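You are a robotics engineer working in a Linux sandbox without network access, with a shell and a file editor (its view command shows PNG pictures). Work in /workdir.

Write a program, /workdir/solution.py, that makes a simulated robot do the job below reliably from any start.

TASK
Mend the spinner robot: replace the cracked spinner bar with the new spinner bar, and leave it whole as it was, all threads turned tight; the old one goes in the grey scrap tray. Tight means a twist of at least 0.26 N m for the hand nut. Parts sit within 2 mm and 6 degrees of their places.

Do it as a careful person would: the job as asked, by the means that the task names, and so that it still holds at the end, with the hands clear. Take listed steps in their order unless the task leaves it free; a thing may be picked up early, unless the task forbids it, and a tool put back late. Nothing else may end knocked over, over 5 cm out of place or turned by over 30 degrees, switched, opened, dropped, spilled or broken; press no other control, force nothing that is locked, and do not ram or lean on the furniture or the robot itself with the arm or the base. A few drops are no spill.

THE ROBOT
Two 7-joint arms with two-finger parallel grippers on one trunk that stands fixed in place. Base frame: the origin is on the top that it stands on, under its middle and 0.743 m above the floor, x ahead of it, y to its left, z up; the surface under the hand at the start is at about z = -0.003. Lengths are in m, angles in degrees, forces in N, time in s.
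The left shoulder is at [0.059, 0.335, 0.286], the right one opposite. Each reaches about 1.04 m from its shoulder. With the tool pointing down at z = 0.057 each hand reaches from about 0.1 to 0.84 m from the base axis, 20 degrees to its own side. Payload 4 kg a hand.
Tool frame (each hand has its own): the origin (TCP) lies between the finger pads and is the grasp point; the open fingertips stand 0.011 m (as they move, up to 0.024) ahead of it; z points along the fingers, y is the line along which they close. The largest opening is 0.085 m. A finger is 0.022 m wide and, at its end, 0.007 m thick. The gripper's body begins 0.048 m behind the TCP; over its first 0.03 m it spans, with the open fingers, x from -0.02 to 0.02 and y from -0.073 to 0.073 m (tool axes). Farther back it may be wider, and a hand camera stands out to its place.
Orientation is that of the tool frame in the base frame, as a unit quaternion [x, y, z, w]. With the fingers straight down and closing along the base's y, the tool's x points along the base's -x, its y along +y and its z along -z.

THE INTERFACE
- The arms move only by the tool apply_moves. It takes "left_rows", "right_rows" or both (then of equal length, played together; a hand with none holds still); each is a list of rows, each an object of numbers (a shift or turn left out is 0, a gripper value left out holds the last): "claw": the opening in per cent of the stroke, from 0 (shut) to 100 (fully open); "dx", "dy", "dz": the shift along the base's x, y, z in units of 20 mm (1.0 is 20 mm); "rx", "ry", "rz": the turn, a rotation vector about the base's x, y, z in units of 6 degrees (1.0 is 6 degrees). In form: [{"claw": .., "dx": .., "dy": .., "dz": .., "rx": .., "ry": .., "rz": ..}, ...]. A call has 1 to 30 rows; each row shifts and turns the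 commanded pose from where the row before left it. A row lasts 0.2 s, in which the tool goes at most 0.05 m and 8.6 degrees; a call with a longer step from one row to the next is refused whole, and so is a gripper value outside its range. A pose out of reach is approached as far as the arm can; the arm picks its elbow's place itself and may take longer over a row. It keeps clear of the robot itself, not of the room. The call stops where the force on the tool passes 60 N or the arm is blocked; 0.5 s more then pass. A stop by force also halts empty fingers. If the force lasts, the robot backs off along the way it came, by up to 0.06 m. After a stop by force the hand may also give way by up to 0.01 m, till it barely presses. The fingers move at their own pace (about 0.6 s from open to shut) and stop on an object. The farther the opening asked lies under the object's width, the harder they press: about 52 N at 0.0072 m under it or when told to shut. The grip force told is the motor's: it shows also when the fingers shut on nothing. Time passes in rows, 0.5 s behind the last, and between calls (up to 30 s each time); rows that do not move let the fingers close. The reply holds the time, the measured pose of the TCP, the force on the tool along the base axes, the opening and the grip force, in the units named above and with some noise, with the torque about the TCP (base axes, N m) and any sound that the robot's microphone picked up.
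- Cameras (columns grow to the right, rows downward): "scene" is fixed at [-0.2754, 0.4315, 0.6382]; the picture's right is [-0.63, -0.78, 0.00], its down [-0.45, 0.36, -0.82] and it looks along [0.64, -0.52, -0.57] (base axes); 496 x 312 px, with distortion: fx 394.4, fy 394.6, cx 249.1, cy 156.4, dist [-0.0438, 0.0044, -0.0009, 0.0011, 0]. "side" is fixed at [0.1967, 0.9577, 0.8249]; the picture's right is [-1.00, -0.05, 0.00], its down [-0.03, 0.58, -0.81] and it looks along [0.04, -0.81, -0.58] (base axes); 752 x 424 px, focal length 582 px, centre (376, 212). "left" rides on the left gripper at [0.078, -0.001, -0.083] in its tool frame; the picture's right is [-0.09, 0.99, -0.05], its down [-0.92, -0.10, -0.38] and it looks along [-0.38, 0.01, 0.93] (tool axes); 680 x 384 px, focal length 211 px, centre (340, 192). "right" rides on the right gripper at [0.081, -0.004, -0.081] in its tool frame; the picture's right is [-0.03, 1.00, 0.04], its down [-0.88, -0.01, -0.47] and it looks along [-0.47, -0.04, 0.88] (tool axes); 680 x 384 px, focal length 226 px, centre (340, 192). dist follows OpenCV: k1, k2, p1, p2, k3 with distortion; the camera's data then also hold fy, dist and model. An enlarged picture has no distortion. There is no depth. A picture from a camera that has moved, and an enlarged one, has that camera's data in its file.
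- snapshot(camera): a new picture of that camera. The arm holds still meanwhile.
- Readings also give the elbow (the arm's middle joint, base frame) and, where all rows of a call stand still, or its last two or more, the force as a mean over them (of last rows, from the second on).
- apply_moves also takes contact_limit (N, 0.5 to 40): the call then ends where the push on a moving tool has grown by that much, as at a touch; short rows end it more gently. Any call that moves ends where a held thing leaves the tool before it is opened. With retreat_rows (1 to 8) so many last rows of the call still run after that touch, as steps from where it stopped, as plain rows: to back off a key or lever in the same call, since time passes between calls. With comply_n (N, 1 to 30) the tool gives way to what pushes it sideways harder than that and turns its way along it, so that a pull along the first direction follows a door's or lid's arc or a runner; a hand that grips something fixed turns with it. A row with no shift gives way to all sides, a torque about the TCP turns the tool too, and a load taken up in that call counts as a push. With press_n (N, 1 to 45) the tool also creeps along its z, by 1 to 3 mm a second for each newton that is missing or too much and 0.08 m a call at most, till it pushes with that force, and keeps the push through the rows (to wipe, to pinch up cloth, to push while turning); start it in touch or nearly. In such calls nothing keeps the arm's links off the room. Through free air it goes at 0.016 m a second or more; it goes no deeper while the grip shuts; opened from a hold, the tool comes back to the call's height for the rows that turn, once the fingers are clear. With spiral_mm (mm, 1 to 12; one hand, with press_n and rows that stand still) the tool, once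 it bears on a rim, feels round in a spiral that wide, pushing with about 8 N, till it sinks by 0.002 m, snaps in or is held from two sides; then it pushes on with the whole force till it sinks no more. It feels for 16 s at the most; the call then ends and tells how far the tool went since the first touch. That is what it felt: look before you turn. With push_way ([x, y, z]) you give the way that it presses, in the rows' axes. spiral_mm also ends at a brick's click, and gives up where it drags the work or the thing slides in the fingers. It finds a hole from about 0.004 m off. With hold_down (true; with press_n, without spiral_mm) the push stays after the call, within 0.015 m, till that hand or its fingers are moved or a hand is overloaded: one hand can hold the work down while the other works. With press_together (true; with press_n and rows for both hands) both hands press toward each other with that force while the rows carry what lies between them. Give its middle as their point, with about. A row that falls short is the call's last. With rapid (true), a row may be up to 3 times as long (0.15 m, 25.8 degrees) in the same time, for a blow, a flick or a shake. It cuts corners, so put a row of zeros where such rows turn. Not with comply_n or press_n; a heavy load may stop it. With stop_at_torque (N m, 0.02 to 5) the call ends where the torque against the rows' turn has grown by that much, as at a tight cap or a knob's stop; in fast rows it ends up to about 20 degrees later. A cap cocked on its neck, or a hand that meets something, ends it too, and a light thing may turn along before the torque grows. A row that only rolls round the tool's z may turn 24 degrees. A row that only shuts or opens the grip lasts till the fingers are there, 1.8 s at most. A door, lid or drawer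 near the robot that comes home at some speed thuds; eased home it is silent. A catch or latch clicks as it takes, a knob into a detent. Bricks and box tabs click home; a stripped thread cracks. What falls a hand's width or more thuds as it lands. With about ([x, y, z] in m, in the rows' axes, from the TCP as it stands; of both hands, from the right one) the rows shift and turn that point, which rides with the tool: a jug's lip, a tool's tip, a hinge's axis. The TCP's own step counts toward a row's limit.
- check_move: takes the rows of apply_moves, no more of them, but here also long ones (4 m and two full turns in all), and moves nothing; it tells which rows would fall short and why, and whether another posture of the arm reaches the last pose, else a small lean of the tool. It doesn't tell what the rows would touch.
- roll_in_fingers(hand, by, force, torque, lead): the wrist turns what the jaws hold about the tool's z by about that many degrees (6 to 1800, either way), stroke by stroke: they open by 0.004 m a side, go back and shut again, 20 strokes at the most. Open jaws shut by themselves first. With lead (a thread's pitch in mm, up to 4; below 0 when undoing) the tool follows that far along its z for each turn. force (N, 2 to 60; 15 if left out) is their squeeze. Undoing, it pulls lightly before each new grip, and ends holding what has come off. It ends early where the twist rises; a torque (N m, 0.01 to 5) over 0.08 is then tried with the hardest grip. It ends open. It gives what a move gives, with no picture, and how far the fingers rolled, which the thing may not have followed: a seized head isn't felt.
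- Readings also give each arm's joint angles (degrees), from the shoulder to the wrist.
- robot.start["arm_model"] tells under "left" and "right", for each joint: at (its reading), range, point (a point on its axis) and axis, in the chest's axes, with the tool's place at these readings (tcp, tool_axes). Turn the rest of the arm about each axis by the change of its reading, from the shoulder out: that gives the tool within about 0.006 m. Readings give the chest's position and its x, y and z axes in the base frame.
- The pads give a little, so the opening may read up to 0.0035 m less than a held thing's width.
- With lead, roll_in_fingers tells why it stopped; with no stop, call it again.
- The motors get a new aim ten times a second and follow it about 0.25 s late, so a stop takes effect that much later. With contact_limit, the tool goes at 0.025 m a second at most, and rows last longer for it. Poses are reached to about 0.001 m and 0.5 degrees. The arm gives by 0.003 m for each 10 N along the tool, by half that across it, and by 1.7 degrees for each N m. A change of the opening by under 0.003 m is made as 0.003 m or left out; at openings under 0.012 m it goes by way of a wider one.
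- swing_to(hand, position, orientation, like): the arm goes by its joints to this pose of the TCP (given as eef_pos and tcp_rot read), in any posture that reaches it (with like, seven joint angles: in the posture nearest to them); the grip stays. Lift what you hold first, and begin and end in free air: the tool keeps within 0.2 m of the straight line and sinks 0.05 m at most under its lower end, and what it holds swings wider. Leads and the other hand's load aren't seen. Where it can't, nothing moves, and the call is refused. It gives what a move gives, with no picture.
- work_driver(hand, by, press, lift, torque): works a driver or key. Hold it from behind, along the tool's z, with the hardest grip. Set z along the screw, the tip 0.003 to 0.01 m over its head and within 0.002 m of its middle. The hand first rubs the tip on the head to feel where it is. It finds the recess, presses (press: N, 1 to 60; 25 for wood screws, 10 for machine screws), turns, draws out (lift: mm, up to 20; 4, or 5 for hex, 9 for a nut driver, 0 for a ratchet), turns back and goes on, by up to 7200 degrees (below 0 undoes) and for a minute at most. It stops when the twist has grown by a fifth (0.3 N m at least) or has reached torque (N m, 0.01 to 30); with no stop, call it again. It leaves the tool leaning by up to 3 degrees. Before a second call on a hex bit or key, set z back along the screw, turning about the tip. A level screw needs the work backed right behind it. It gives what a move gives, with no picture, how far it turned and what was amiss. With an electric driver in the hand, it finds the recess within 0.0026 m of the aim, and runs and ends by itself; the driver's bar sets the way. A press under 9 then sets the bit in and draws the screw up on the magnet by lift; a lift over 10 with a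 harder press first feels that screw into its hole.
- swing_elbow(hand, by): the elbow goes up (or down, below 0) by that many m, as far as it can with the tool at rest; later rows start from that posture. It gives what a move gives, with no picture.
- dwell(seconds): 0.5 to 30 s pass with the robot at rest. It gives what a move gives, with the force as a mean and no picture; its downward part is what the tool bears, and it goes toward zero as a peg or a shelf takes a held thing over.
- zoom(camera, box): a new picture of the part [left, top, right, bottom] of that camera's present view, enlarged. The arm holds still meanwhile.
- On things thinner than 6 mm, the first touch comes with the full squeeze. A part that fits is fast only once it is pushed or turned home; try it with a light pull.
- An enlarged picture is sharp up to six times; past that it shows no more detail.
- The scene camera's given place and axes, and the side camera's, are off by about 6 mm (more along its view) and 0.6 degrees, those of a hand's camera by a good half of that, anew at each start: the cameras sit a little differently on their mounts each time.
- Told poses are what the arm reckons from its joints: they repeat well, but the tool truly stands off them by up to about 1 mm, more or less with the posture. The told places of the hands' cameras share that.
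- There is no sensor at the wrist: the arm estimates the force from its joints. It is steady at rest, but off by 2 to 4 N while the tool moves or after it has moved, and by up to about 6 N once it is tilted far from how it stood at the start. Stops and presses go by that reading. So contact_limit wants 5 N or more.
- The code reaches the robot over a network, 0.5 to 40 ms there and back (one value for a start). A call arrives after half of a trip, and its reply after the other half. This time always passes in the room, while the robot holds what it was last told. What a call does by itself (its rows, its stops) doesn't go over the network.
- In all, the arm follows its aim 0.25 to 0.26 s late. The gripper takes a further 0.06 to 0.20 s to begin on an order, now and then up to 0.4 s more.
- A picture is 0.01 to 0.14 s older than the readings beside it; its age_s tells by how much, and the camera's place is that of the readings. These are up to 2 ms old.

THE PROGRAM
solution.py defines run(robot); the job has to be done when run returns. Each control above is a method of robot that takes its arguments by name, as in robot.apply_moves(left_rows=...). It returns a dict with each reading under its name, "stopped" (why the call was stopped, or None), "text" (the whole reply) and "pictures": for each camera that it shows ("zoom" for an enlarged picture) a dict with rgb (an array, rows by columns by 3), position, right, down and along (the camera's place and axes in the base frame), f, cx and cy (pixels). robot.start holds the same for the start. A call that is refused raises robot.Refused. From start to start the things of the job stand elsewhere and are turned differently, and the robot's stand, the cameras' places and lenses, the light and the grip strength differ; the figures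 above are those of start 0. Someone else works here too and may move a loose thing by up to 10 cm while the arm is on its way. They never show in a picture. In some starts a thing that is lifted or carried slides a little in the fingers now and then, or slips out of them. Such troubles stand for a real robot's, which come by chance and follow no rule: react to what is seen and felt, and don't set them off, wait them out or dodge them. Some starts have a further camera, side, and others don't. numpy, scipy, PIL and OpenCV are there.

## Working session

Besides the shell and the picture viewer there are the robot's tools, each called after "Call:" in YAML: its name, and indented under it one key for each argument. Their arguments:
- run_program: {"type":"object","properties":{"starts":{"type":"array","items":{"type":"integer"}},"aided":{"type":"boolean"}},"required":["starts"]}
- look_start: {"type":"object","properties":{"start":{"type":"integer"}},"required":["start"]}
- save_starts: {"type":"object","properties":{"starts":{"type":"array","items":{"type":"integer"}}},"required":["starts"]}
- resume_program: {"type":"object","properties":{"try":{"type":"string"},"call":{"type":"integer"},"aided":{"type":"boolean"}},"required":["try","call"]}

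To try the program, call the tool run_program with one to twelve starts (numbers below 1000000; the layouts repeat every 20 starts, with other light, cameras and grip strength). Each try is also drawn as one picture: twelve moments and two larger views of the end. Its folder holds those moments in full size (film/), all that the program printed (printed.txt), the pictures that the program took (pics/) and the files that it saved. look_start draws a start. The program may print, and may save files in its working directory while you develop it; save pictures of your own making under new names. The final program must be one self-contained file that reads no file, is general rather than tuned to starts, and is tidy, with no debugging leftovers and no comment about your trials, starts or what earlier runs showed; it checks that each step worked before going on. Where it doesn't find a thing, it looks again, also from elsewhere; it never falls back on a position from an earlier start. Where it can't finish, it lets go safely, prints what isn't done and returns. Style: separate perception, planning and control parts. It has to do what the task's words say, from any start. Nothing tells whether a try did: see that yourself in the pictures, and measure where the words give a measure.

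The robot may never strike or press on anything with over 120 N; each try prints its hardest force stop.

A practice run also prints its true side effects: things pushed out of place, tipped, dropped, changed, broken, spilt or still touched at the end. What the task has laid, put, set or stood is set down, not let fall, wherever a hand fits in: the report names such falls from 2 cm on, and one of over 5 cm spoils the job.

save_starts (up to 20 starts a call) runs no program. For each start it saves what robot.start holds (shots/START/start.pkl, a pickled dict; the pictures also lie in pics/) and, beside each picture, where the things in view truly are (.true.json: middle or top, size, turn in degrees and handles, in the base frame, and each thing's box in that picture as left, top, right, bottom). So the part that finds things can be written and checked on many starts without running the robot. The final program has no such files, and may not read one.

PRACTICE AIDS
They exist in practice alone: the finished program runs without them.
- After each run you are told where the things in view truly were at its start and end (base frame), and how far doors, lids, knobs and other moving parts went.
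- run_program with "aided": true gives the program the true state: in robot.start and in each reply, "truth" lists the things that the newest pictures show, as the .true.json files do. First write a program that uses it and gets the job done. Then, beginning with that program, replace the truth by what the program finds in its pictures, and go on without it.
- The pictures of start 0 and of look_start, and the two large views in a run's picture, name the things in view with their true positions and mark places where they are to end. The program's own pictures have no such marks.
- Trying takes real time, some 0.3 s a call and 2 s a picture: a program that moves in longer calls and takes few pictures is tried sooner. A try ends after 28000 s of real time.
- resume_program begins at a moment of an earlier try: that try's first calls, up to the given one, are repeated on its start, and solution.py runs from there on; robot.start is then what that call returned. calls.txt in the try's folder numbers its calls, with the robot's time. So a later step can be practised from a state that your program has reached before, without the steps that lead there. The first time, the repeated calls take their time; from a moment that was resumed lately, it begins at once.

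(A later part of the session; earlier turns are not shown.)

Call:
run_program:
  starts: [2,0,7]
  aided: true

```text
start 2: the program ran to its end; ended at 366 s after 251 calls; force stops 0; side effects: spinner bar is still touched; picture: runs/016_start2/film.png
truly, at the start (base frame, m): spinner robot middle [0.35, 0.022, 0.052], turned -94.0 degrees; new spinner bar middle [0.248, 0.187, 0.011], turned -89.0 degrees; clamp collar middle [0.355, 0.021, 0.07], turned -94.0 degrees; hand nut middle [0.355, 0.021, 0.082], turned -94.0 degrees; shaft cap middle [0.355, 0.021, 0.1], turned -94.0 degrees; cracked spinner bar middle [0.355, 0.021, 0.06], turned -94.0 degrees; grey scrap tray top [0.323, -0.166, 0.008], turned 84.0 degrees; spinner robot leaflet middle [0.572, -0.026, 0.127], turned -91.0 degrees; scrap tray middle [0.323, -0.166, 0.017], turned 84.0 degrees; spinner work board middle [0.3, 0.028, -0.001], turned -98.0 degrees
truly, at the end (base frame, m): spinner robot middle [0.35, 0.022, 0.052], turned -94.0 degrees; new spinner bar middle [0.36, -0.036, 0.232], turned -85.0 degrees; clamp collar middle [0.22, -0.066, 0.009], turned 179.0 degrees; hand nut middle [0.221, 0.019, 0.011], turned 120.0 degrees; shaft cap middle [0.365, 0.151, 0.012], turned -30.0 degrees; cracked spinner bar middle [0.324, -0.161, 0.015], turned -96.0 degrees; grey scrap tray top [0.323, -0.166, 0.008], turned 84.0 degrees; spinner work board middle [0.3, 0.028, -0.001], turned -98.0 degrees; spinner robot leaflet middle [0.572, -0.026, 0.127], turned -91.0 degrees; scrap tray middle [0.323, -0.166, 0.017], turned 84.0 degrees; masking tape roll middle [0.61, 0.603, 0.044], turned -136.0 degrees; insulating tape roll middle [0.631, 0.477, 0.004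], turned -102.0 degrees
Not done: fit_new_bar the spinner robot does not stay in sight

start 0: the program crashed; ended at 164 s after 97 calls; force stops 0; side effects: none; picture: runs/016_start0/film.png
truly, at the start (base frame, m): spinner robot middle [0.357, 0.003, 0.055], turned -48.0 degrees; new spinner bar middle [0.223, 0.175, 0.011], turned -124.0 degrees; clamp collar middle [0.361, 0.006, 0.073], turned -48.0 degrees; hand nut middle [0.361, 0.006, 0.086], turned -48.0 degrees; shaft cap middle [0.361, 0.006, 0.104], turned -48.0 degrees; cracked spinner bar middle [0.361, 0.006, 0.063], turned -48.0 degrees; grey scrap tray top [0.362, -0.211, 0.009], turned 73.0 degrees; scrap tray middle [0.362, -0.211, 0.018], turned 73.0 degrees; spinner robot leaflet middle [0.614, -0.001, 0.129], turned -88.0 degrees; spinner work board middle [0.345, -0.017, 0.001], turned -95.0 degrees; grease tin middle [0.637, -0.481, 0.014], turned -69.0 degrees
truly, at the end (base frame, m): spinner robot middle [0.332, 0.0, 0.055], turned -77.0 degrees; new spinner bar middle [0.223, 0.175, 0.011], turned -124.0 degrees; clamp collar middle [0.337, 0.002, 0.073], turned -81.0 degrees; hand nut middle [0.337, 0.002, 0.089], turned -111.0 degrees; shaft cap middle [0.432, 0.1, 0.014], turned 150.0 degrees; cracked spinner bar middle [0.337, 0.001, 0.063], turned -76.0 degrees; grey scrap tray top [0.363, -0.211, 0.009], turned 73.0 degrees; spinner work board middle [0.345, -0.017, 0.001], turned -95.0 degrees; spinner robot leaflet middle [0.614, -0.001, 0.129], turned -88.0 degrees; scrap tray middle [0.363, -0.211, 0.018], turned 73.0 degrees; grease tin middle [0.637, -0.481, 0.014], turned -69.0 degrees
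Not done: remove_nut the fingers did not close on the nut
Traceback (most recent call last):
  File "solution.py", line 1246, in run
    try: _run(robot)
         ~~~~^^^^^^^
  File "solution.py", line 1196, in run
    job.arm.move(job.arm.hand.at_height(0.25))
    ~~~~~~~~~~~~^^^^^^^^^^^^^^^^^^^^^^^^^^^^^^
  File "solution.py", line 712, in move
    raise Failure(f"the {self.name} arm was stopped: {stopped}")
<run_path>.Failure: the left arm was stopped: stopped in row 3 (left hand): the held thing left the tool; the commanded pose is now the measured one

start 7: the program ran to its end; ended at 73 s after 43 calls; force stops 0; side effects: spinner cap is still touched; picture: runs/016_start7/film.png
truly, at the start (base frame, m): spinner robot middle [0.355, 0.142, 0.057], turned -92.0 degrees; new spinner bar middle [0.364, 0.377, 0.015], turned 178.0 degrees; clamp collar middle [0.36, 0.141, 0.075], turned -92.0 degrees; hand nut middle [0.36, 0.141, 0.088], turned -92.0 degrees; shaft cap middle [0.36, 0.141, 0.106], turned -92.0 degrees; cracked spinner bar middle [0.36, 0.141, 0.065], turned -92.0 degrees; grey scrap tray top [0.352, -0.11, 0.012], turned 83.0 degrees; spinner robot leaflet middle [0.6, 0.025, 0.131], turned -89.0 degrees; scrap tray middle [0.352, -0.11, 0.021], turned 83.0 degrees; spinner work board middle [0.32, 0.114, 0.003], turned -97.0 degrees; insulating tape roll middle [0.673, 0.486, 0.008], turned -43.0 degrees
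truly, at the end (base frame, m): spinner robot middle [0.355, 0.132, 0.057], turned -89.0 degrees; new spinner bar middle [0.364, 0.377, 0.015], turned 178.0 degrees; clamp collar middle [0.36, 0.132, 0.075], turned -89.0 degrees; hand nut middle [0.36, 0.132, 0.088], turned -89.0 degrees; shaft cap middle [0.36, 0.142, 0.23], turned -90.0 degrees; cracked spinner bar middle [0.36, 0.132, 0.065], turned -89.0 degrees; grey scrap tray top [0.352, -0.11, 0.012], turned 83.0 degrees; spinner work board middle [0.32, 0.114, 0.003], turned -97.0 degrees; spinner robot leaflet middle [0.6, 0.025, 0.131], turned -89.0 degrees; scrap tray middle [0.352, -0.11, 0.021], turned 83.0 degrees
Not done: remove_cap the chassis comes along with the cap
```

```bash
cd /workdir && ls && ls runs | tail -8 && wc -l src/* && cat src/10_geometry.py src/20_models.py
```

```text
dev
pics
runs
shots
solution.py
src
start0
015_start19
015_start2
015_start4
015_start6
015_start7
016_start0
016_start2
016_start7
  108 src/10_geometry.py
  126 src/20_models.py
  230 src/30_perception.py
   48 src/35_perception2.py
  111 src/40_planning.py
  129 src/50_control.py
  444 src/60_job.py
 1196 total
"""Replace the cracked bar of a spinner robot.

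The shaft carries, from the top down, a push-fit cap, a hand nut, a collar and the bar.
They come off in that order, the old bar goes into the scrap tray, and the new bar and
the three small parts go on in the reverse order.

Lengths are in metres, angles in degrees and forces in newtons, in the base frame.
"""
from dataclasses import dataclass
from functools import cached_property
from itertools import combinations, permutations, product

import cv2
import numpy as np
from scipy import ndimage
from scipy.optimize import least_squares
from scipy.spatial.transform import Rotation

MM = 0.001
UP = np.array([0.0, 0.0, 1.0])


class Failure(Exception):
    """A step cannot be completed."""


# ======================================================================================
# Geometry
# ======================================================================================

def wrap(angle, period=360.0):
    return (angle + period / 2) % period - period / 2


def along(heading):
    """Level unit vector(s) toward a heading."""
    radians = np.radians(heading)
    return np.stack([np.cos(radians), np.sin(radians), np.zeros_like(radians)], axis=-1)


def bearing(vector):
    return float(np.degrees(np.arctan2(vector[1], vector[0])))


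def length(vectors):
    return np.linalg.norm(vectors, axis=-1)


def rotation(vector):
    return Rotation.from_rotvec(vector, degrees=True).as_matrix()


def rotation_vector(matrix):
    return Rotation.from_matrix(matrix).as_rotvec(degrees=True)


class Pose:
    """A frame. `pose @ other` chains frames, and `pose @ points` maps points out of it."""

    def __init__(self, position=(0, 0, 0), axes=np.eye(3)):
        self.position = np.array(position, float)
        self.axes = np.array(axes, float)

    @classmethod
    def level(cls, position, yaw=0.0):
        return cls(position, rotation(UP * yaw))

    def __matmul__(self, other):
        if isinstance(other, Pose):
            return Pose(self @ other.position, self.axes @ other.axes)
        return np.asarray(other) @ self.axes.T + self.position

    @property
    def inverse(self):
        return Pose(-self.position @ self.axes, self.axes.T)

    @property
    def z(self):
        return float(self.position[2])

    @property
    def tilt(self):
        return float(np.degrees(np.arccos(np.clip(self.axes[2, 2], -1, 1))))

    @property
    def lean(self):
        """The level rotation vector that tips the vertical onto this frame's z."""
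        hinge = np.cross(UP, self.axes[:, 2])
        return hinge / max(length(hinge), 1e-12) * self.tilt

    @property
    def yaw(self):
        return bearing(rotation(-self.lean) @ self.axes[:, 0])

    def shifted(self, shift):
        return Pose(self.position + shift, self.axes)

    def at_height(self, z):
        return self.shifted(UP * (z - self.z))

    def nudged(self, change):
        """Moved in its own axes by three shifts (mm) and three turns."""
        return self @ Pose(np.asarray(change[:3]) * MM, rotation(change[3:6]))


def box_corners(low, high):
    return np.array(list(product(*zip(low, high))))


# ======================================================================================
# Models: the nominal build of the spinner robot, scaled to the size that is measured
# ======================================================================================

# The chassis frame lies on the deck under the shaft: x along the bar, y toward the wheels.
DECK_SCREWS = MM * np.array([(side * x, y, 0) for x, y in ((46.2, 33.75), (46.2, -28.95), (28.9, -57.85))
                             for side in (1, -1)])
DECK_HEIGHT = 40.2 * MM
SHAFT_TOP = 58.5 * MM
THREAD_PITCH = 1.25 * MM
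TRAY_HEIGHT = 26.5 * MM
TRAY_FLOOR = 4.0 * MM


@dataclass(frozen=True)
class Colour:
    """A range of hue, saturation and brightness (1 is the picture's bright level)."""
    hue: float = 0.0
    spread: float = 180.0
    saturation: tuple = (0.0, 1.0)
    brightness: tuple = (0.0, np.inf)

    def mask(self, rgb):
        hue, saturation, brightness = cv2.split(cv2.cvtColor(rgb, cv2.COLOR_RGB2HSV))
        return ((abs(wrap(hue - self.hue)) <= self.spread)
                & (saturation >= self.saturation[0]) & (saturation <= self.saturation[1])
                & (brightness > self.brightness[0]) & (brightness <= self.brightness[1]))


TEAL = Colour(176, 36, (0.2, 1.0))
PURPLE = Colour(278, 36, (0.23, 1.0))
RED = Colour(0, 21, (0.45, 1.0))
YELLOW = Colour(46, 20, (0.42, 1.0))
GREY = Colour(saturation=(0.0, 0.28), brightness=(0.3, np.inf))
BLACK = Colour(brightness=(0.0, 0.5))


def circle(radius, z, count=48):
    return along(np.arange(count) * 360 / count) * np.reshape(radius, (-1, 1)) + UP * z


def star(z, count=96):
    return circle(16.8 + 1.23 * np.cos(6 * np.arange(count) * 2 * np.pi / count), z, count)


def rectangle(x_from, x_to, half_width, z, spacing=2.5):
    corners = np.array([(x_from, -half_width, z), (x_to, -half_width, z),
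                        (x_to, half_width, z), (x_from, half_width, z)])
    return np.concatenate([np.linspace(a, b, round(length(b - a) / spacing), endpoint=False)
                           for a, b in zip(corners, np.roll(corners, -1, axis=0))])


def edges_of(outline, outer_slope, inner_slope):
    """Edge samples round an outline given in mm: point, tangent and the two faces' normals.

    A slope is the elevation of a face's normal: 0 for a side, 90 for a top, -90 for an underside.
    """
    steps = np.roll(outline, -1, axis=0) - outline
    tangents = steps / length(steps)[:, None]
    outward = np.cross(tangents, UP)
    normals = [outward * np.cos(slope) + UP * np.sin(slope)
               for slope in np.radians([outer_slope, inner_slope])]
    return np.stack([(outline + steps / 2) * MM, tangents, *normals], axis=1)


def foot(outline):
    return edges_of(outline, 0, -90)


def rim(outline):
    return edges_of(outline, 0, 90)


def marking(outline):
    return edges_of(outline, 90, 90)


@dataclass(eq=False)
class Part:
    """A thing to be found by its edges. Its frame lies in the middle of its underside."""
    name: str
    edges: np.ndarray
    colour: Colour
    coloured: np.ndarray        # points on its top that show the colour
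    symmetry: float             # the least turn that leaves it the same; 0 if it is round
    height: float
    width: float = 0.0          # between the fingers, along its y
    seat: float = 0.0           # its height over the deck when it is fitted
    pose: Pose = None           # where it was last known to be

    @property
    def radius(self):
        return float(length(self.edges[:, 0, :2]).max())


def spinner_parts(scale):
    """The cap, the nut, the collar, the cracked bar and the new bar."""
    def part(name, edges, colour, coloured, symmetry, *measures):
        edges = np.concatenate(edges)
        edges[:, 0] *= scale
        return Part(name, edges, colour, coloured * MM * scale, symmetry,
                    *(measure * MM * scale for measure in measures))

    cap = [foot(circle(8.7, 0)), edges_of(circle(8.7, 13.5), 0, 45), edges_of(circle(4.85, 17.4), 45, 90)]
    nut = [foot(star(4.2)), rim(star(14.25)), marking(circle(5.8, 14.3)), marking(circle(4.13, 14.3))]
    collar = [foot(circle(14.5, 0)), rim(circle(14.5, 11.6)), marking(circle(4.35, 11.6))]
    blade = np.concatenate([foot(rectangle(-55, 55, 15.4, 0)), rim(rectangle(-55, 55, 15.4, 11.6))])
    bar = [blade[abs(blade[:, 0, 0]) < 52 * MM], marking(circle(4.65, 11.6, 24))]
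    for side in (1, -1):
        bar += [marking(circle(2.9, 11.6, 16) + (side * 11.6, 0, 0)),
                rim(rectangle(*sorted((side * 55.2, side * 71.2)), 15.2, 14.5))]
    paint = rectangle(-48, 48, 7, 11.6, 7.0)
    return (part("cap", cap, RED, circle(4, 17.4, 12), 0, 17.4, 17.4, 50.2),
            part("nut", nut, BLACK, circle(11, 14.5, 12), 60, 14.5, 32.0, 33.6),
            part("collar", collar, GREY, circle(10, 11.6, 12), 0, 11.6, 28.0, 22.0),
            part("cracked bar", bar, PURPLE, paint, 180, 11.6, 31.0, 10.4),
            part("new bar", bar, YELLOW, paint, 180, 11.6, 31.0, 10.4))


def scrap_tray(pose, long, wide):
    half_length, half_width, top = long / 2 / MM, wide / 2 / MM, TRAY_HEIGHT / MM
    return Part("scrap tray", rim(rectangle(-half_length, half_length, half_width, top)),
                Colour(saturation=(0.0, 0.3)), rectangle(-half_length + 9, half_length - 9, half_width - 9, top, 15),
                180, TRAY_HEIGHT, pose=pose)
```

```bash
cd /workdir && cat src/30_perception.py src/35_perception2.py
```

```text
# ======================================================================================
# Perception
# ======================================================================================

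# How a camera sits off its told place, as in Pose.nudged.
NO_CAMERA_ERROR = np.zeros(6)
CAMERA_ERROR_SPREAD = np.array([3.0, 3.0, 6.0, 0.3, 0.3, 0.3])


class Camera:
    """A pinhole camera with x to the picture's right, y down and z along the view."""

    def __init__(self, pose, focal, centre):
        self.pose, self.focal, self.centre = pose, focal, centre

    def corrected(self, error):
        return Camera(self.pose.nudged(error), self.focal, self.centre)

    def project(self, points):
        seen = self.pose.inverse @ points
        return self.centre + self.focal * seen[..., :2] / np.maximum(seen[..., 2:], MM)

    def on_plane(self, pixels, z):
        slopes = (pixels - self.centre) / self.focal
        rays = slopes @ self.pose.axes[:, :2].T + self.pose.axes[:, 2]
        return self.pose.position + rays * (z - self.pose.z) / np.minimum(rays[..., 2:], -1e-3)


class Picture:
    def __init__(self, data, camera_error):
        axes = Rotation.from_matrix(np.c_[data["right"], data["down"], data["along"]]).as_matrix()
        centre = np.array([data["cx"], data["cy"]]) - 0.5
        self.told_camera = Camera(Pose(data["position"], axes), data["f"], centre)
        self.camera = self.told_camera.corrected(camera_error)
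        rgb = cv2.GaussianBlur(np.asarray(data["rgb"], np.float32), (0, 0), 0.8)
        self.rgb = rgb / np.float32(max(np.percentile(rgb.max(axis=2), 85), 1))

    def shows(self, pixels):
        return np.all((pixels > 2) & (pixels < np.array(self.rgb.shape[1::-1]) - 3), axis=-1)

    def sample(self, pixels):
        return cv2.remap(self.rgb, pixels.astype(np.float32), None, cv2.INTER_LINEAR,
                         borderMode=cv2.BORDER_REPLICATE)

    def visible_edges(self, part, pose):
        """The part's edge samples that face the camera and fall within the picture."""
        eye = pose.inverse @ self.camera.pose.position
        facing = np.einsum("efk,ek->ef", part.edges[:, 2:], eye - part.edges[:, 0]).max(axis=1) > 0
        return part.edges[facing & self.shows(self.camera.project(pose @ part.edges[:, 0]))]


class TopView:
    """A picture laid onto a level square round a point; rows run along x, columns along y."""

    def __init__(self, picture, centre, half_size, cell):
        self.cell, self.middle = cell, int(np.ceil(half_size / cell))
        steps = np.arange(-self.middle, self.middle + 1) * cell
        self.points = centre + np.stack(np.meshgrid(steps, steps, 0.0, indexing="ij"), axis=-1)[:, :, 0]
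        pixels = picture.camera.project(self.points)
        self.rgb, self.valid = picture.sample(pixels), picture.shows(pixels)

    @cached_property
    def edge_field(self):
        """Complex numbers: the size (up to 1) tells how clear an edge is, the phase twice its normal's angle."""
        across_x, across_y = np.gradient(cv2.GaussianBlur(self.rgb, (0, 0), 1.0), axis=(0, 1))
        field = ((across_x + 1j * across_y) ** 2).sum(axis=2)
        return self.valid * field / (abs(field) + 0.04 * np.sqrt(abs(field)) + 1e-9)

    def depth_inside(self, mask):
        return ndimage.distance_transform_edt(mask) * self.cell

    def regions(self, mask, least_area):
        labels, _ = ndimage.label(mask & self.valid)
        areas = np.bincount(labels.ravel())[1:] * self.cell ** 2
        return [labels == index + 1 for index in np.argsort(-areas) if areas[index] >= least_area]


# ---- The chassis, by the screws in its deck -------------------------------------------

def spot_chassis(picture, deck_z):
    """Roughly where a purple bar lies over a teal deck, or None."""
    view = TopView(picture, picture.camera.pose.at_height(deck_z).position, 0.6, 2 * MM)
    purple, teal = (ndimage.uniform_filter((colour.mask(view.rgb) & view.valid).astype(float), 45)
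                    for colour in (PURPLE, TEAL))
    score = ndimage.gaussian_filter(np.minimum(purple, 0.3) * teal, 8)
    return view.points.reshape(-1, 3)[score.argmax()] if score.max() > 0.02 else None


def screw_heads(picture, deck_z):
    """The pixels of the small round islands in teal."""
    tealness = picture.rgb @ (-1.0, 0.6, 0.4) / (picture.rgb.max(axis=2) + 0.02)
    deck = tealness[TEAL.mask(picture.rgb)]
    labels, _ = ndimage.label(tealness < 0.5 * np.median(np.append(deck, 0.3)))
    heads = []
    for index, box in enumerate(ndimage.find_objects(labels), 1):
        pixels = (np.argwhere(labels[box] == index) + [side.start for side in box])[:, ::-1]
        if 12 <= len(pixels) <= 2000 and picture.shows(pixels).all():
            spread = np.linalg.eigvalsh(np.cov(picture.camera.on_plane(pixels, deck_z)[:, :2].T))
            narrow, wide = 4 * np.sqrt(abs(spread))
            if 3.5 * MM < narrow and wide < min(7.5 * MM, 1.35 * narrow):
                heads.append(pixels.mean(axis=0))
    return np.reshape(heads, (-1, 2))


def match_screws(picture, guess, scale, size_tolerance):
    """Pair screw heads with the deck's pattern: (chassis pose, pixels, screw numbers), or None."""
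    pixels = screw_heads(picture, guess.z)
    points = picture.camera.on_plane(pixels, guess.z)
    near = length(points - guess.position) < 0.2
    pixels, seen, pattern = pixels[near], points[near] @ (1, 1j, 0), DECK_SCREWS @ (1, 1j, 0) * scale
    best, best_rank = None, -np.inf
    for (a, b), (i, j) in product(combinations(seen, 2), permutations(pattern, 2)):
        turn = (b - a) / (j - i)
        if abs(abs(turn) - 1) > size_tolerance:
            continue
        misses = abs(seen[:, None] - (a + (pattern - i) * turn))
        hits = misses.min(axis=1) < 1.2 * MM
        numbers = misses.argmin(axis=1)[hits]
        turn = np.vdot(pattern[numbers] - pattern[numbers].mean(), seen[hits])
        origin = np.mean(seen[hits] - pattern[numbers] * turn / abs(turn))
        pose = Pose.level((origin.real, origin.imag, guess.z), np.angle(turn, deg=True))
        rank = hits.sum() - length(pose.position - guess.position) - abs(wrap(pose.yaw - guess.yaw)) / 360
        if rank > best_rank:
            best, best_rank = (pose, pixels[hits], numbers), rank
    return best


def calibrate(sightings, guess):
    """Fit the camera's error and the chassis' pose and scale to screws seen from several sides.

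    A sighting is (camera as told, pixels, screw numbers). Also gives the misfit in pixels.
    """
    def unpack(values):
        return values[:6], guess.nudged([*values[6:9], 0, 0, values[9]]), 1 + values[10] / 100

    def misses(values):
        error, pose, scale = unpack(values)
        return np.concatenate([camera.corrected(error).project(pose @ (DECK_SCREWS[numbers] * scale)) - pixels
                               for camera, pixels, numbers in sightings]).ravel()

    values = least_squares(lambda values: np.r_[misses(values) / 0.4, values[:6] / CAMERA_ERROR_SPREAD],
                           np.zeros(11), loss="soft_l1", f_scale=2.0).x
    return *unpack(values), float(np.median(abs(misses(values))))


# ---- Parts, by their edges ------------------------------------------------------------

def search(picture, part, guess, reach, turn_reach, count=1):
    """The likeliest poses of a part within a level distance and a turn of the guess."""
    cell = max(0.35 * MM, part.radius / 90, reach / 130)
    centre = guess @ (UP * part.height)
    view = TopView(picture, centre, reach + part.radius + 2 * part.height, cell)
    coloured = (part.colour.mask(view.rgb) & view.valid).astype(np.float32)
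    span = int(reach / cell)

    def flattened(points):
        return (picture.camera.on_plane(picture.camera.project(points), centre[2]) - centre)[:, :2]

    def mean_over(image, points, weights):
        corners = np.round(flattened(points) / cell).astype(int) + view.middle - span
        corners = np.clip(corners, 0, 2 * (view.middle - span))
        return sum(weight * image[row:row + 2 * span + 1, column:column + 2 * span + 1]
                   for (row, column), weight in zip(corners, weights)).real / len(points)

    turn_reach = min(turn_reach, part.symmetry / 2)
    turn_steps = int(np.ceil(np.radians(turn_reach) * part.radius / (3 * cell)))
    poses = [Pose(guess.position, rotation(UP * turn) @ guess.axes)
             for turn in np.linspace(-turn_reach, turn_reach, 2 * turn_steps + 1)]
    scores = []
    for pose in poses:
        edges = picture.visible_edges(part, pose)
        if len(edges) < 20:
            return []
        tangents = flattened(pose @ (edges[:, 0] + MM * edges[:, 1])) - flattened(pose @ edges[:, 0])
        phases = -np.exp(-2j * np.arctan2(tangents[:, 1], tangents[:, 0]))
        scores.append(mean_over(view.edge_field, pose @ edges[:, 0], phases)
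                      * (0.5 + mean_over(coloured, pose @ part.coloured, np.ones(len(part.coloured)))))
    best, best_turn = np.max(scores, axis=0), np.argmax(scores, axis=0)
    peaks = np.argwhere((best == ndimage.maximum_filter(best, 15)) & (best > 0.1))
    peaks = sorted(map(tuple, peaks), key=lambda peak: -best[peak])[:count]
    return [poses[best_turn[peak]].shifted(np.array([peak[0] - span, peak[1] - span, 0]) * cell) for peak in peaks]


def match_edges(picture, part, pose, reach):
    """Look across each visible edge for a step in colour.

    Gives the edge points, the pixels of the steps, the edges' normals scaled from pixels
    to metres at the part, and whether each step is a clear one.
    """
    edges = picture.visible_edges(part, pose)
    pixels = picture.camera.project(pose @ edges[:, 0])
    tangents = picture.camera.project(pose @ (edges[:, 0] + MM * edges[:, 1])) - pixels
    normals = tangents[:, ::-1] * (1, -1) / length(tangents)[:, None]
    pixel_size = (picture.camera.pose.inverse @ pose.position)[2] / picture.camera.focal
    half = max(3, int(np.ceil(reach / pixel_size)))
    offsets = np.arange(-4 * half - 4, 4 * half + 5) / 4
    profiles = picture.sample(pixels[:, None] + offsets[:, None] * normals[:, None])
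    steps, offsets = length(profiles[:, 8:] - profiles[:, :-8]), offsets[4:-4]
    peaks = steps * (steps == ndimage.maximum_filter1d(steps, 9, axis=1, mode="constant", cval=np.inf))
    chosen = np.argmax(peaks / (peaks + 0.1) * np.exp(-(offsets / half) ** 2), axis=1)
    clear = peaks[np.arange(len(edges)), chosen] > 0.035
    return edges[:, 0], pixels + offsets[chosen, None] * normals, normals * pixel_size, clear


def fit(pictures, part, guess, freedom, reaches=(2 * MM, 1.2 * MM, 0.8 * MM)):
    """Refine a pose on the edges in some pictures: (pose, the share of its edges that is borne out).

    `freedom` tells how far the guess may be off in the part's own axes, as in Pose.nudged.
    """
    def misses(change, matches):
        pose = guess.nudged(change * freedom)
        return np.concatenate([((picture.camera.project(pose @ points) - pixels) * normals).sum(axis=1)[clear]
                               for picture, (points, pixels, normals, clear) in zip(pictures, matches)])

    change = np.zeros(6)
    for reach in reaches:
        pose = guess.nudged(change * freedom)
        if any(len(picture.visible_edges(part, pose)) < 20 for picture in pictures):
            return guess, 0.0
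        matches = [match_edges(picture, part, pose, reach) for picture in pictures]

        def cost(change):
            scaled = misses(change, matches) / (reach / 4)
            return np.r_[np.sign(scaled) * np.sqrt(np.log1p(scaled ** 2)) / 3, change]

        change = least_squares(cost, change).x
    borne_out = np.sum(abs(misses(change, matches)) < reaches[-1] / 2)
    return guess.nudged(change * freedom), borne_out / sum(len(match[0]) for match in matches)


# ---- The board and the tray -----------------------------------------------------------

def wood_mask(view):
    """The cells that are warmer in colour than the bench round the board."""
    red, green, blue = cv2.split(view.rgb)
    warmth = np.clip((0.7 * red + 0.3 * green - blue) / (view.rgb.max(axis=2) + 0.05), 0, 0.5)
    levels = np.uint8(warmth * 500)
    lit = view.valid & (view.rgb.max(axis=2) > 0.4)
    limit, _ = cv2.threshold(levels[lit], 0, 1, cv2.THRESH_OTSU)
    return lit & (levels > limit) & (green > blue)


def enclosing_rectangle(points):
    """(pose with x along the longer side, length, width) of the least rectangle round level points."""
    corners = cv2.boxPoints(cv2.minAreaRect(np.float32(points[:, :2] / MM))) * MM
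    short, long = sorted((corners[1] - corners[0], corners[2] - corners[1]), key=length)
    return Pose.level((*corners.mean(axis=0), points[0, 2]), bearing(long)), length(long), length(short)


def bare_wood(picture, centre):
    """Points on the board round `centre` that have room for a small part."""
    view = TopView(picture, centre, 0.35, 2 * MM)
    roomy = view.depth_inside(ndimage.binary_closing(wood_mask(view))) > 0.033
    return view.points[::6, ::6][roomy[::6, ::6]]


def is_bare(picture, spot):
    """Whether nothing lies on the board round a spot."""
    view = TopView(picture, spot, 0.028, 0.5 * MM)
    return np.mean(abs(view.edge_field[length(view.points - spot) < 0.028]) > 0.4) < 0.01


def find_tray(picture, centre):
    """The most rectangular dull, dark patch of the tray's size round a point on the board, or None."""
    view = TopView(picture, centre + UP * TRAY_HEIGHT, 0.5, 2 * MM)
    dull = ~wood_mask(view) & Colour(saturation=(0.0, 0.4)).mask(view.rgb) & view.valid
    brightness, best, best_fill = view.rgb.max(axis=2), None, 0.88
    for level in np.arange(0.35, 0.9, 0.05):
        dark = ndimage.binary_fill_holes(ndimage.binary_closing(dull & (brightness < level)))
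        core = view.depth_inside(dark) > 0.014
        for region in view.regions(view.depth_inside(~core) <= 0.014, 0.01):
            pose, long, wide = enclosing_rectangle(view.points[region])
            fill = region.sum() * view.cell ** 2 / ((long + view.cell) * (wide + view.cell))
            if 0.16 < long < 0.26 and 0.07 < wide < 0.12 and fill > best_fill:
                best, best_fill = scrap_tray(pose.at_height(centre[2]), long, wide), fill
    return best
```

```bash
cd /workdir && cat src/40_planning.py src/50_control.py
```

```text
# ======================================================================================
# Planning
# ======================================================================================

# A hand's pose is its tool frame turned upright: x toward its camera, z from the fingers to the wrist.
TOOL_TO_HAND = np.diag([1.0, -1.0, -1.0])
WRIST = 0.31 * UP
WRIST_REACH = (0.295, 0.715)
FINGERTIP_EDGE = np.array([0.011, 0.0, -0.024])
GRIP_HEIGHT = 25 * MM           # of the TCP over the underside of the part that it grips
FINGER_PLAY = 16 * MM           # by which the open fingers are wider than the part
HOLDER_LEAN = 56.0


class Reach:
    """Which hand poses suit an arm."""

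    def __init__(self, shoulder):
        self.shoulder = shoulder
        self.side = float(np.sign(shoulder[1]))

    def easy_heading(self, position):
        return bearing(position - self.shoulder) - 45 * self.side

    def twist(self, hand):
        return wrap(hand.yaw - self.easy_heading(hand.position))

    def margin(self, hand):
        distance = length(hand @ WRIST - self.shoulder)
        return min(distance - WRIST_REACH[0], WRIST_REACH[1] - distance)

    def posture(self, hand):
        """Rough joint angles for a hand pose, with the elbow up over the line to the wrist."""
        toward = bearing(hand @ WRIST - self.shoulder)
        forearm = Rotation.from_euler("ZY", (toward, 120), degrees=True)
        tool = Rotation.from_matrix(hand.axes @ np.diag([-1.0, 1.0, -1.0]))
        roll, bend, spin = (forearm.inv() * tool).as_euler("ZYZ", degrees=True)
        return [-self.side * toward, 28.0, 0.0, 92.0, self.side * roll, bend, self.side * spin]


def hand_boxes(gap):
    """The fingertips, fingers, knuckles, body and camera of a hand, as (low, high) corners."""
    tip, finger, knuckle = gap / 2 + 0.009, gap / 2 + 0.02, gap / 4 + 0.052
    return np.array([((-0.011, -tip, -0.024), (0.011, tip, -0.01)),
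                     ((-0.015, -finger, -0.01), (0.015, finger, 0.015)),
                     ((-0.02, -knuckle, 0.015), (0.02, knuckle, 0.08)),
                     ((-0.05, -0.045, 0.06), (0.05, 0.045, 0.3)),
                     ((0.05, -0.025, 0.065), (0.11, 0.025, 0.13))])


def clearance(hand, gap, obstacles):
    """The least distance between a hand and some points."""
    points, boxes = (hand.inverse @ obstacles)[:, None], hand_boxes(gap)
    return float(length(np.maximum(0, np.maximum(boxes[:, 0] - points, points - boxes[:, 1]))).min())


def awkwardness(reach, hand, gap, obstacles):
    """How badly a hand pose suits an arm among obstacles; from 10 on it is not to be used."""
    out_of_reach = reach.margin(hand) < 0 or abs(reach.twist(hand)) > 115
    crowding = max(0.0, 1 - clearance(hand, gap, obstacles) / 0.03)
    return 100 * out_of_reach + 10 * crowding ** 3 + (reach.twist(hand) / 100) ** 2 + hand.tilt / 5


def equivalents(part, pose):
    """The poses that cannot be told from this one."""
    return [pose @ Pose.level((0, 0, 0), turn) for turn in np.arange(0, 360, part.symmetry or 30)]


def grasps(part, leans=(0,)):
    """Hand poses that grip a part across its width, leaning about the line along which they close."""
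    return [pose @ Pose(UP * (GRIP_HEIGHT + FINGERTIP_EDGE[2] + FINGERTIP_EDGE[0] * np.radians(abs(lean))),
                        rotation((0, lean, 0))) @ Pose(-UP * FINGERTIP_EDGE[2])
            for pose in equivalents(part, part.pose) for lean in leans]


def parking_spot(reach, free_points, shaft, obstacles):
    """A bare spot near the shaft that the arm reaches, with room all round for its fingers."""
    def cost(point):
        room = length((obstacles - point)[:, :2]).min()
        margin = reach.margin(Pose(point + UP * GRIP_HEIGHT))
        return length((point - shaft)[:2]) + 5 * max(0, 0.06 - room) + 50 * max(0, 0.015 - margin)

    return min(free_points, key=cost)


def holder_pose(reach, spot):
    """The shut hand lying low, camera beneath it, with its fingertips on a spot of the bar."""
    poses = []
    for heading in reach.side * np.arange(90, 30, -5):
        axes = rotation(UP * heading) @ rotation((0, HOLDER_LEAN, 0))
        poses.append(Pose(spot - axes @ FINGERTIP_EDGE, axes))
    return max(poses, key=lambda pose: min(reach.margin(pose), 0.04))


def viewpoint(target, heading, distance, offset=(0.0, 0.0), lean=(0, 0, 0)):
    """The hand pose that has the target at a distance ahead of the fingers, offset in the hand's x and y."""
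    axes = rotation(lean) @ rotation(UP * heading)
    return Pose(target - axes @ (*offset, -distance), axes)


def calibration_views(reach, deck):
    """Views of the deck that differ in heading, lean, distance and place in the picture."""
    easy, outward = reach.easy_heading(deck), along(bearing(deck - reach.shoulder))
    views = [viewpoint(deck, easy + reach.side * turn, distance, offset, outward * lean * reach.side)
             for turn, lean, distance, offset in ((85, 0, 0.11, (0.01, 0)), (60, 0, 0.16, (0.03, 0.08)),
                                                  (30, -20, 0.12, (0.03, 0)), (0, 0, 0.125, (0.08, 0)),
                                                  (-30, 20, 0.12, (0.03, 0)), (-60, 0, 0.16, (0.03, -0.08)),
                                                  (-95, 0, 0.11, (0.01, 0)))]
    return [view for view in views if reach.margin(view) > 0]


# ======================================================================================
# Control
# ======================================================================================

STROKE = 85 * MM
GIVE_PER_NEWTON = 0.4 * MM      # of the arm and the pads together, along the fingers
TOUCH = 6.0
MOST_ROWS = 30


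def rows_for(shift=(0, 0, 0), turn=(0, 0, 0), count=1):
    values = np.r_[np.divide(shift, 0.02), np.divide(turn, 6.0)] / count
    return [dict(zip(("dx", "dy", "dz", "rx", "ry", "rz"), map(float, values))) for _ in range(count)]


def claw_row(gap):
    return {"claw": float(np.clip(100 * gap / STROKE, 0, 100))}


class Arm:
    """One arm with its gripper and its camera."""

    def __init__(self, robot, name, readings):
        self.robot, self.name, self.readings = robot, name, readings
        chest = Pose(readings["chest position"], np.transpose(readings["chest axes"]))
        self.reach = Reach(chest @ readings["arm_model"][name]["point"][1])
        picture = Picture(readings["pictures"][name], NO_CAMERA_ERROR)
        self.frame_size = np.array(picture.rgb.shape[1::-1], float)
        self.mount = Camera(self.hand.inverse @ picture.camera.pose, picture.camera.focal, picture.camera.centre)
        self.camera_error = NO_CAMERA_ERROR
        self.pressed = 0.0      # how far the arm's aim lies under where the hand bears

    @property
    def hand(self):
        axes = Rotation.from_quat(self.reading("tcp_rot")).as_matrix()
        return Pose(self.reading("eef_pos"), axes @ TOOL_TO_HAND)

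    @property
    def gap(self):
        return self.reading("finger_gap")

    def reading(self, name):
        return self.readings[f"{self.name}_{name}"]

    def call(self, control, **arguments):
        reply = getattr(self.robot, control)(**arguments)
        self.readings.update(reply)
        return reply

    def play(self, rows, **options):
        """Run rows; gives why they were stopped, or None."""
        for first in range(0, len(rows), MOST_ROWS):
            reply = self.call("apply_moves", **{f"{self.name}_rows": rows[first:first + MOST_ROWS]}, **options)
            if reply["stopped"]:
                return reply["stopped"]
        return None

    def look(self, target=None, radius=None):
        """A picture of all that the camera sees, or an enlarged one of a radius round a target."""
        if target is None:
            return Picture(self.call("snapshot", camera=self.name)["pictures"][self.name], self.camera_error)
        camera, target = self.mount.corrected(self.camera_error), self.hand.inverse @ target
        share = 2 * radius * camera.focal / max((camera.pose.inverse @ target)[2], MM) / self.frame_size[1]
        half = np.clip(share, 1 / 6, 1) * self.frame_size / 2
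        middle = np.clip(camera.project(target), half, self.frame_size - half)
        reply = self.call("zoom", camera=self.name, box=[float(side) for side in (*middle - half, *middle + half)])
        return Picture(reply["pictures"]["zoom"], self.camera_error)

    def rows_to(self, goal, step):
        """Rows along the straight line to a pose, turning the way that does not wind up the wrist."""
        start = self.hand
        first, last = (self.reach.easy_heading(pose.position) + self.reach.twist(pose) for pose in (start, goal))
        if abs(wrap(last - first)) < 45:
            last = first + wrap(last - first)
        shift = goal.position - start.position
        count = int(max(length(shift) / step, np.hypot(last - first, length(goal.lean - start.lean)) / 7.5)) + 1
        axes = [rotation(lean) @ rotation(UP * heading) for lean, heading
                in zip(np.linspace(start.lean, goal.lean, count + 1), np.linspace(first, last, count + 1))]
        return [rows_for(shift / count, rotation_vector(after @ before.T))[0] for before, after in zip(axes, axes[1:])]

    def move(self, goal, step=0.035, gap=None):
        """Go through free air and come to rest."""
        rows = self.rows_to(goal, step) + rows_for()
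        if gap is not None:
            rows[0].update(claw_row(gap))
        stopped = self.play(rows)
        if stopped:
            raise Failure(f"the {self.name} arm was stopped: {stopped}")

    def travel(self, goal, safe_z, gap=None):
        """Go to a pose, crossing over no lower than a safe height."""
        if length((goal.position - self.hand.position)[:2]) > 0.01 or abs(wrap(goal.yaw - self.hand.yaw)) > 10:
            if self.hand.z < safe_z - 5 * MM:
                self.move(self.hand.at_height(safe_z))
            if goal.z < safe_z:
                self.move(goal.at_height(safe_z), gap=gap)
        self.move(goal, gap=gap)

    def swing(self, goal):
        orientation = Rotation.from_matrix(goal.axes @ TOOL_TO_HAND).as_quat()
        reply = self.call("swing_to", hand=self.name, position=goal.position.tolist(),
                          orientation=orientation.tolist(), like=[float(q) for q in self.reach.posture(goal)])
        if reply["stopped"]:
            raise Failure(f"the {self.name} arm was stopped: {reply['stopped']}")

    def feel_to(self, goal, step=2.5 * MM):
        """Go slowly toward a pose; tells whether something is in the way. A touch counts when it is felt twice."""
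        touched_at = None
        while self.play(self.rows_to(goal, step), contact_limit=TOUCH):
            if touched_at is not None and length(self.hand.position - touched_at) < 1 * MM:
                return True
            touched_at, step = self.hand.position, min(step, 1.5 * MM)
        return False

    def set_gap(self, gap):
        self.play([claw_row(gap)])

    def press_rows(self, force):
        """Rows that change the hand's downward push to this force."""
        change, self.pressed = force * GIVE_PER_NEWTON - self.pressed, force * GIVE_PER_NEWTON
        return rows_for(-UP * change, count=int(abs(change) / (5 * MM)) + 1) if change else []

    def press(self, force):
        self.play(self.press_rows(force))

    def turn_rows(self, angle, pitch=0.0):
        return rows_for(UP * pitch * angle / 360, UP * angle, int(abs(angle) / 23.5) + 1)
```

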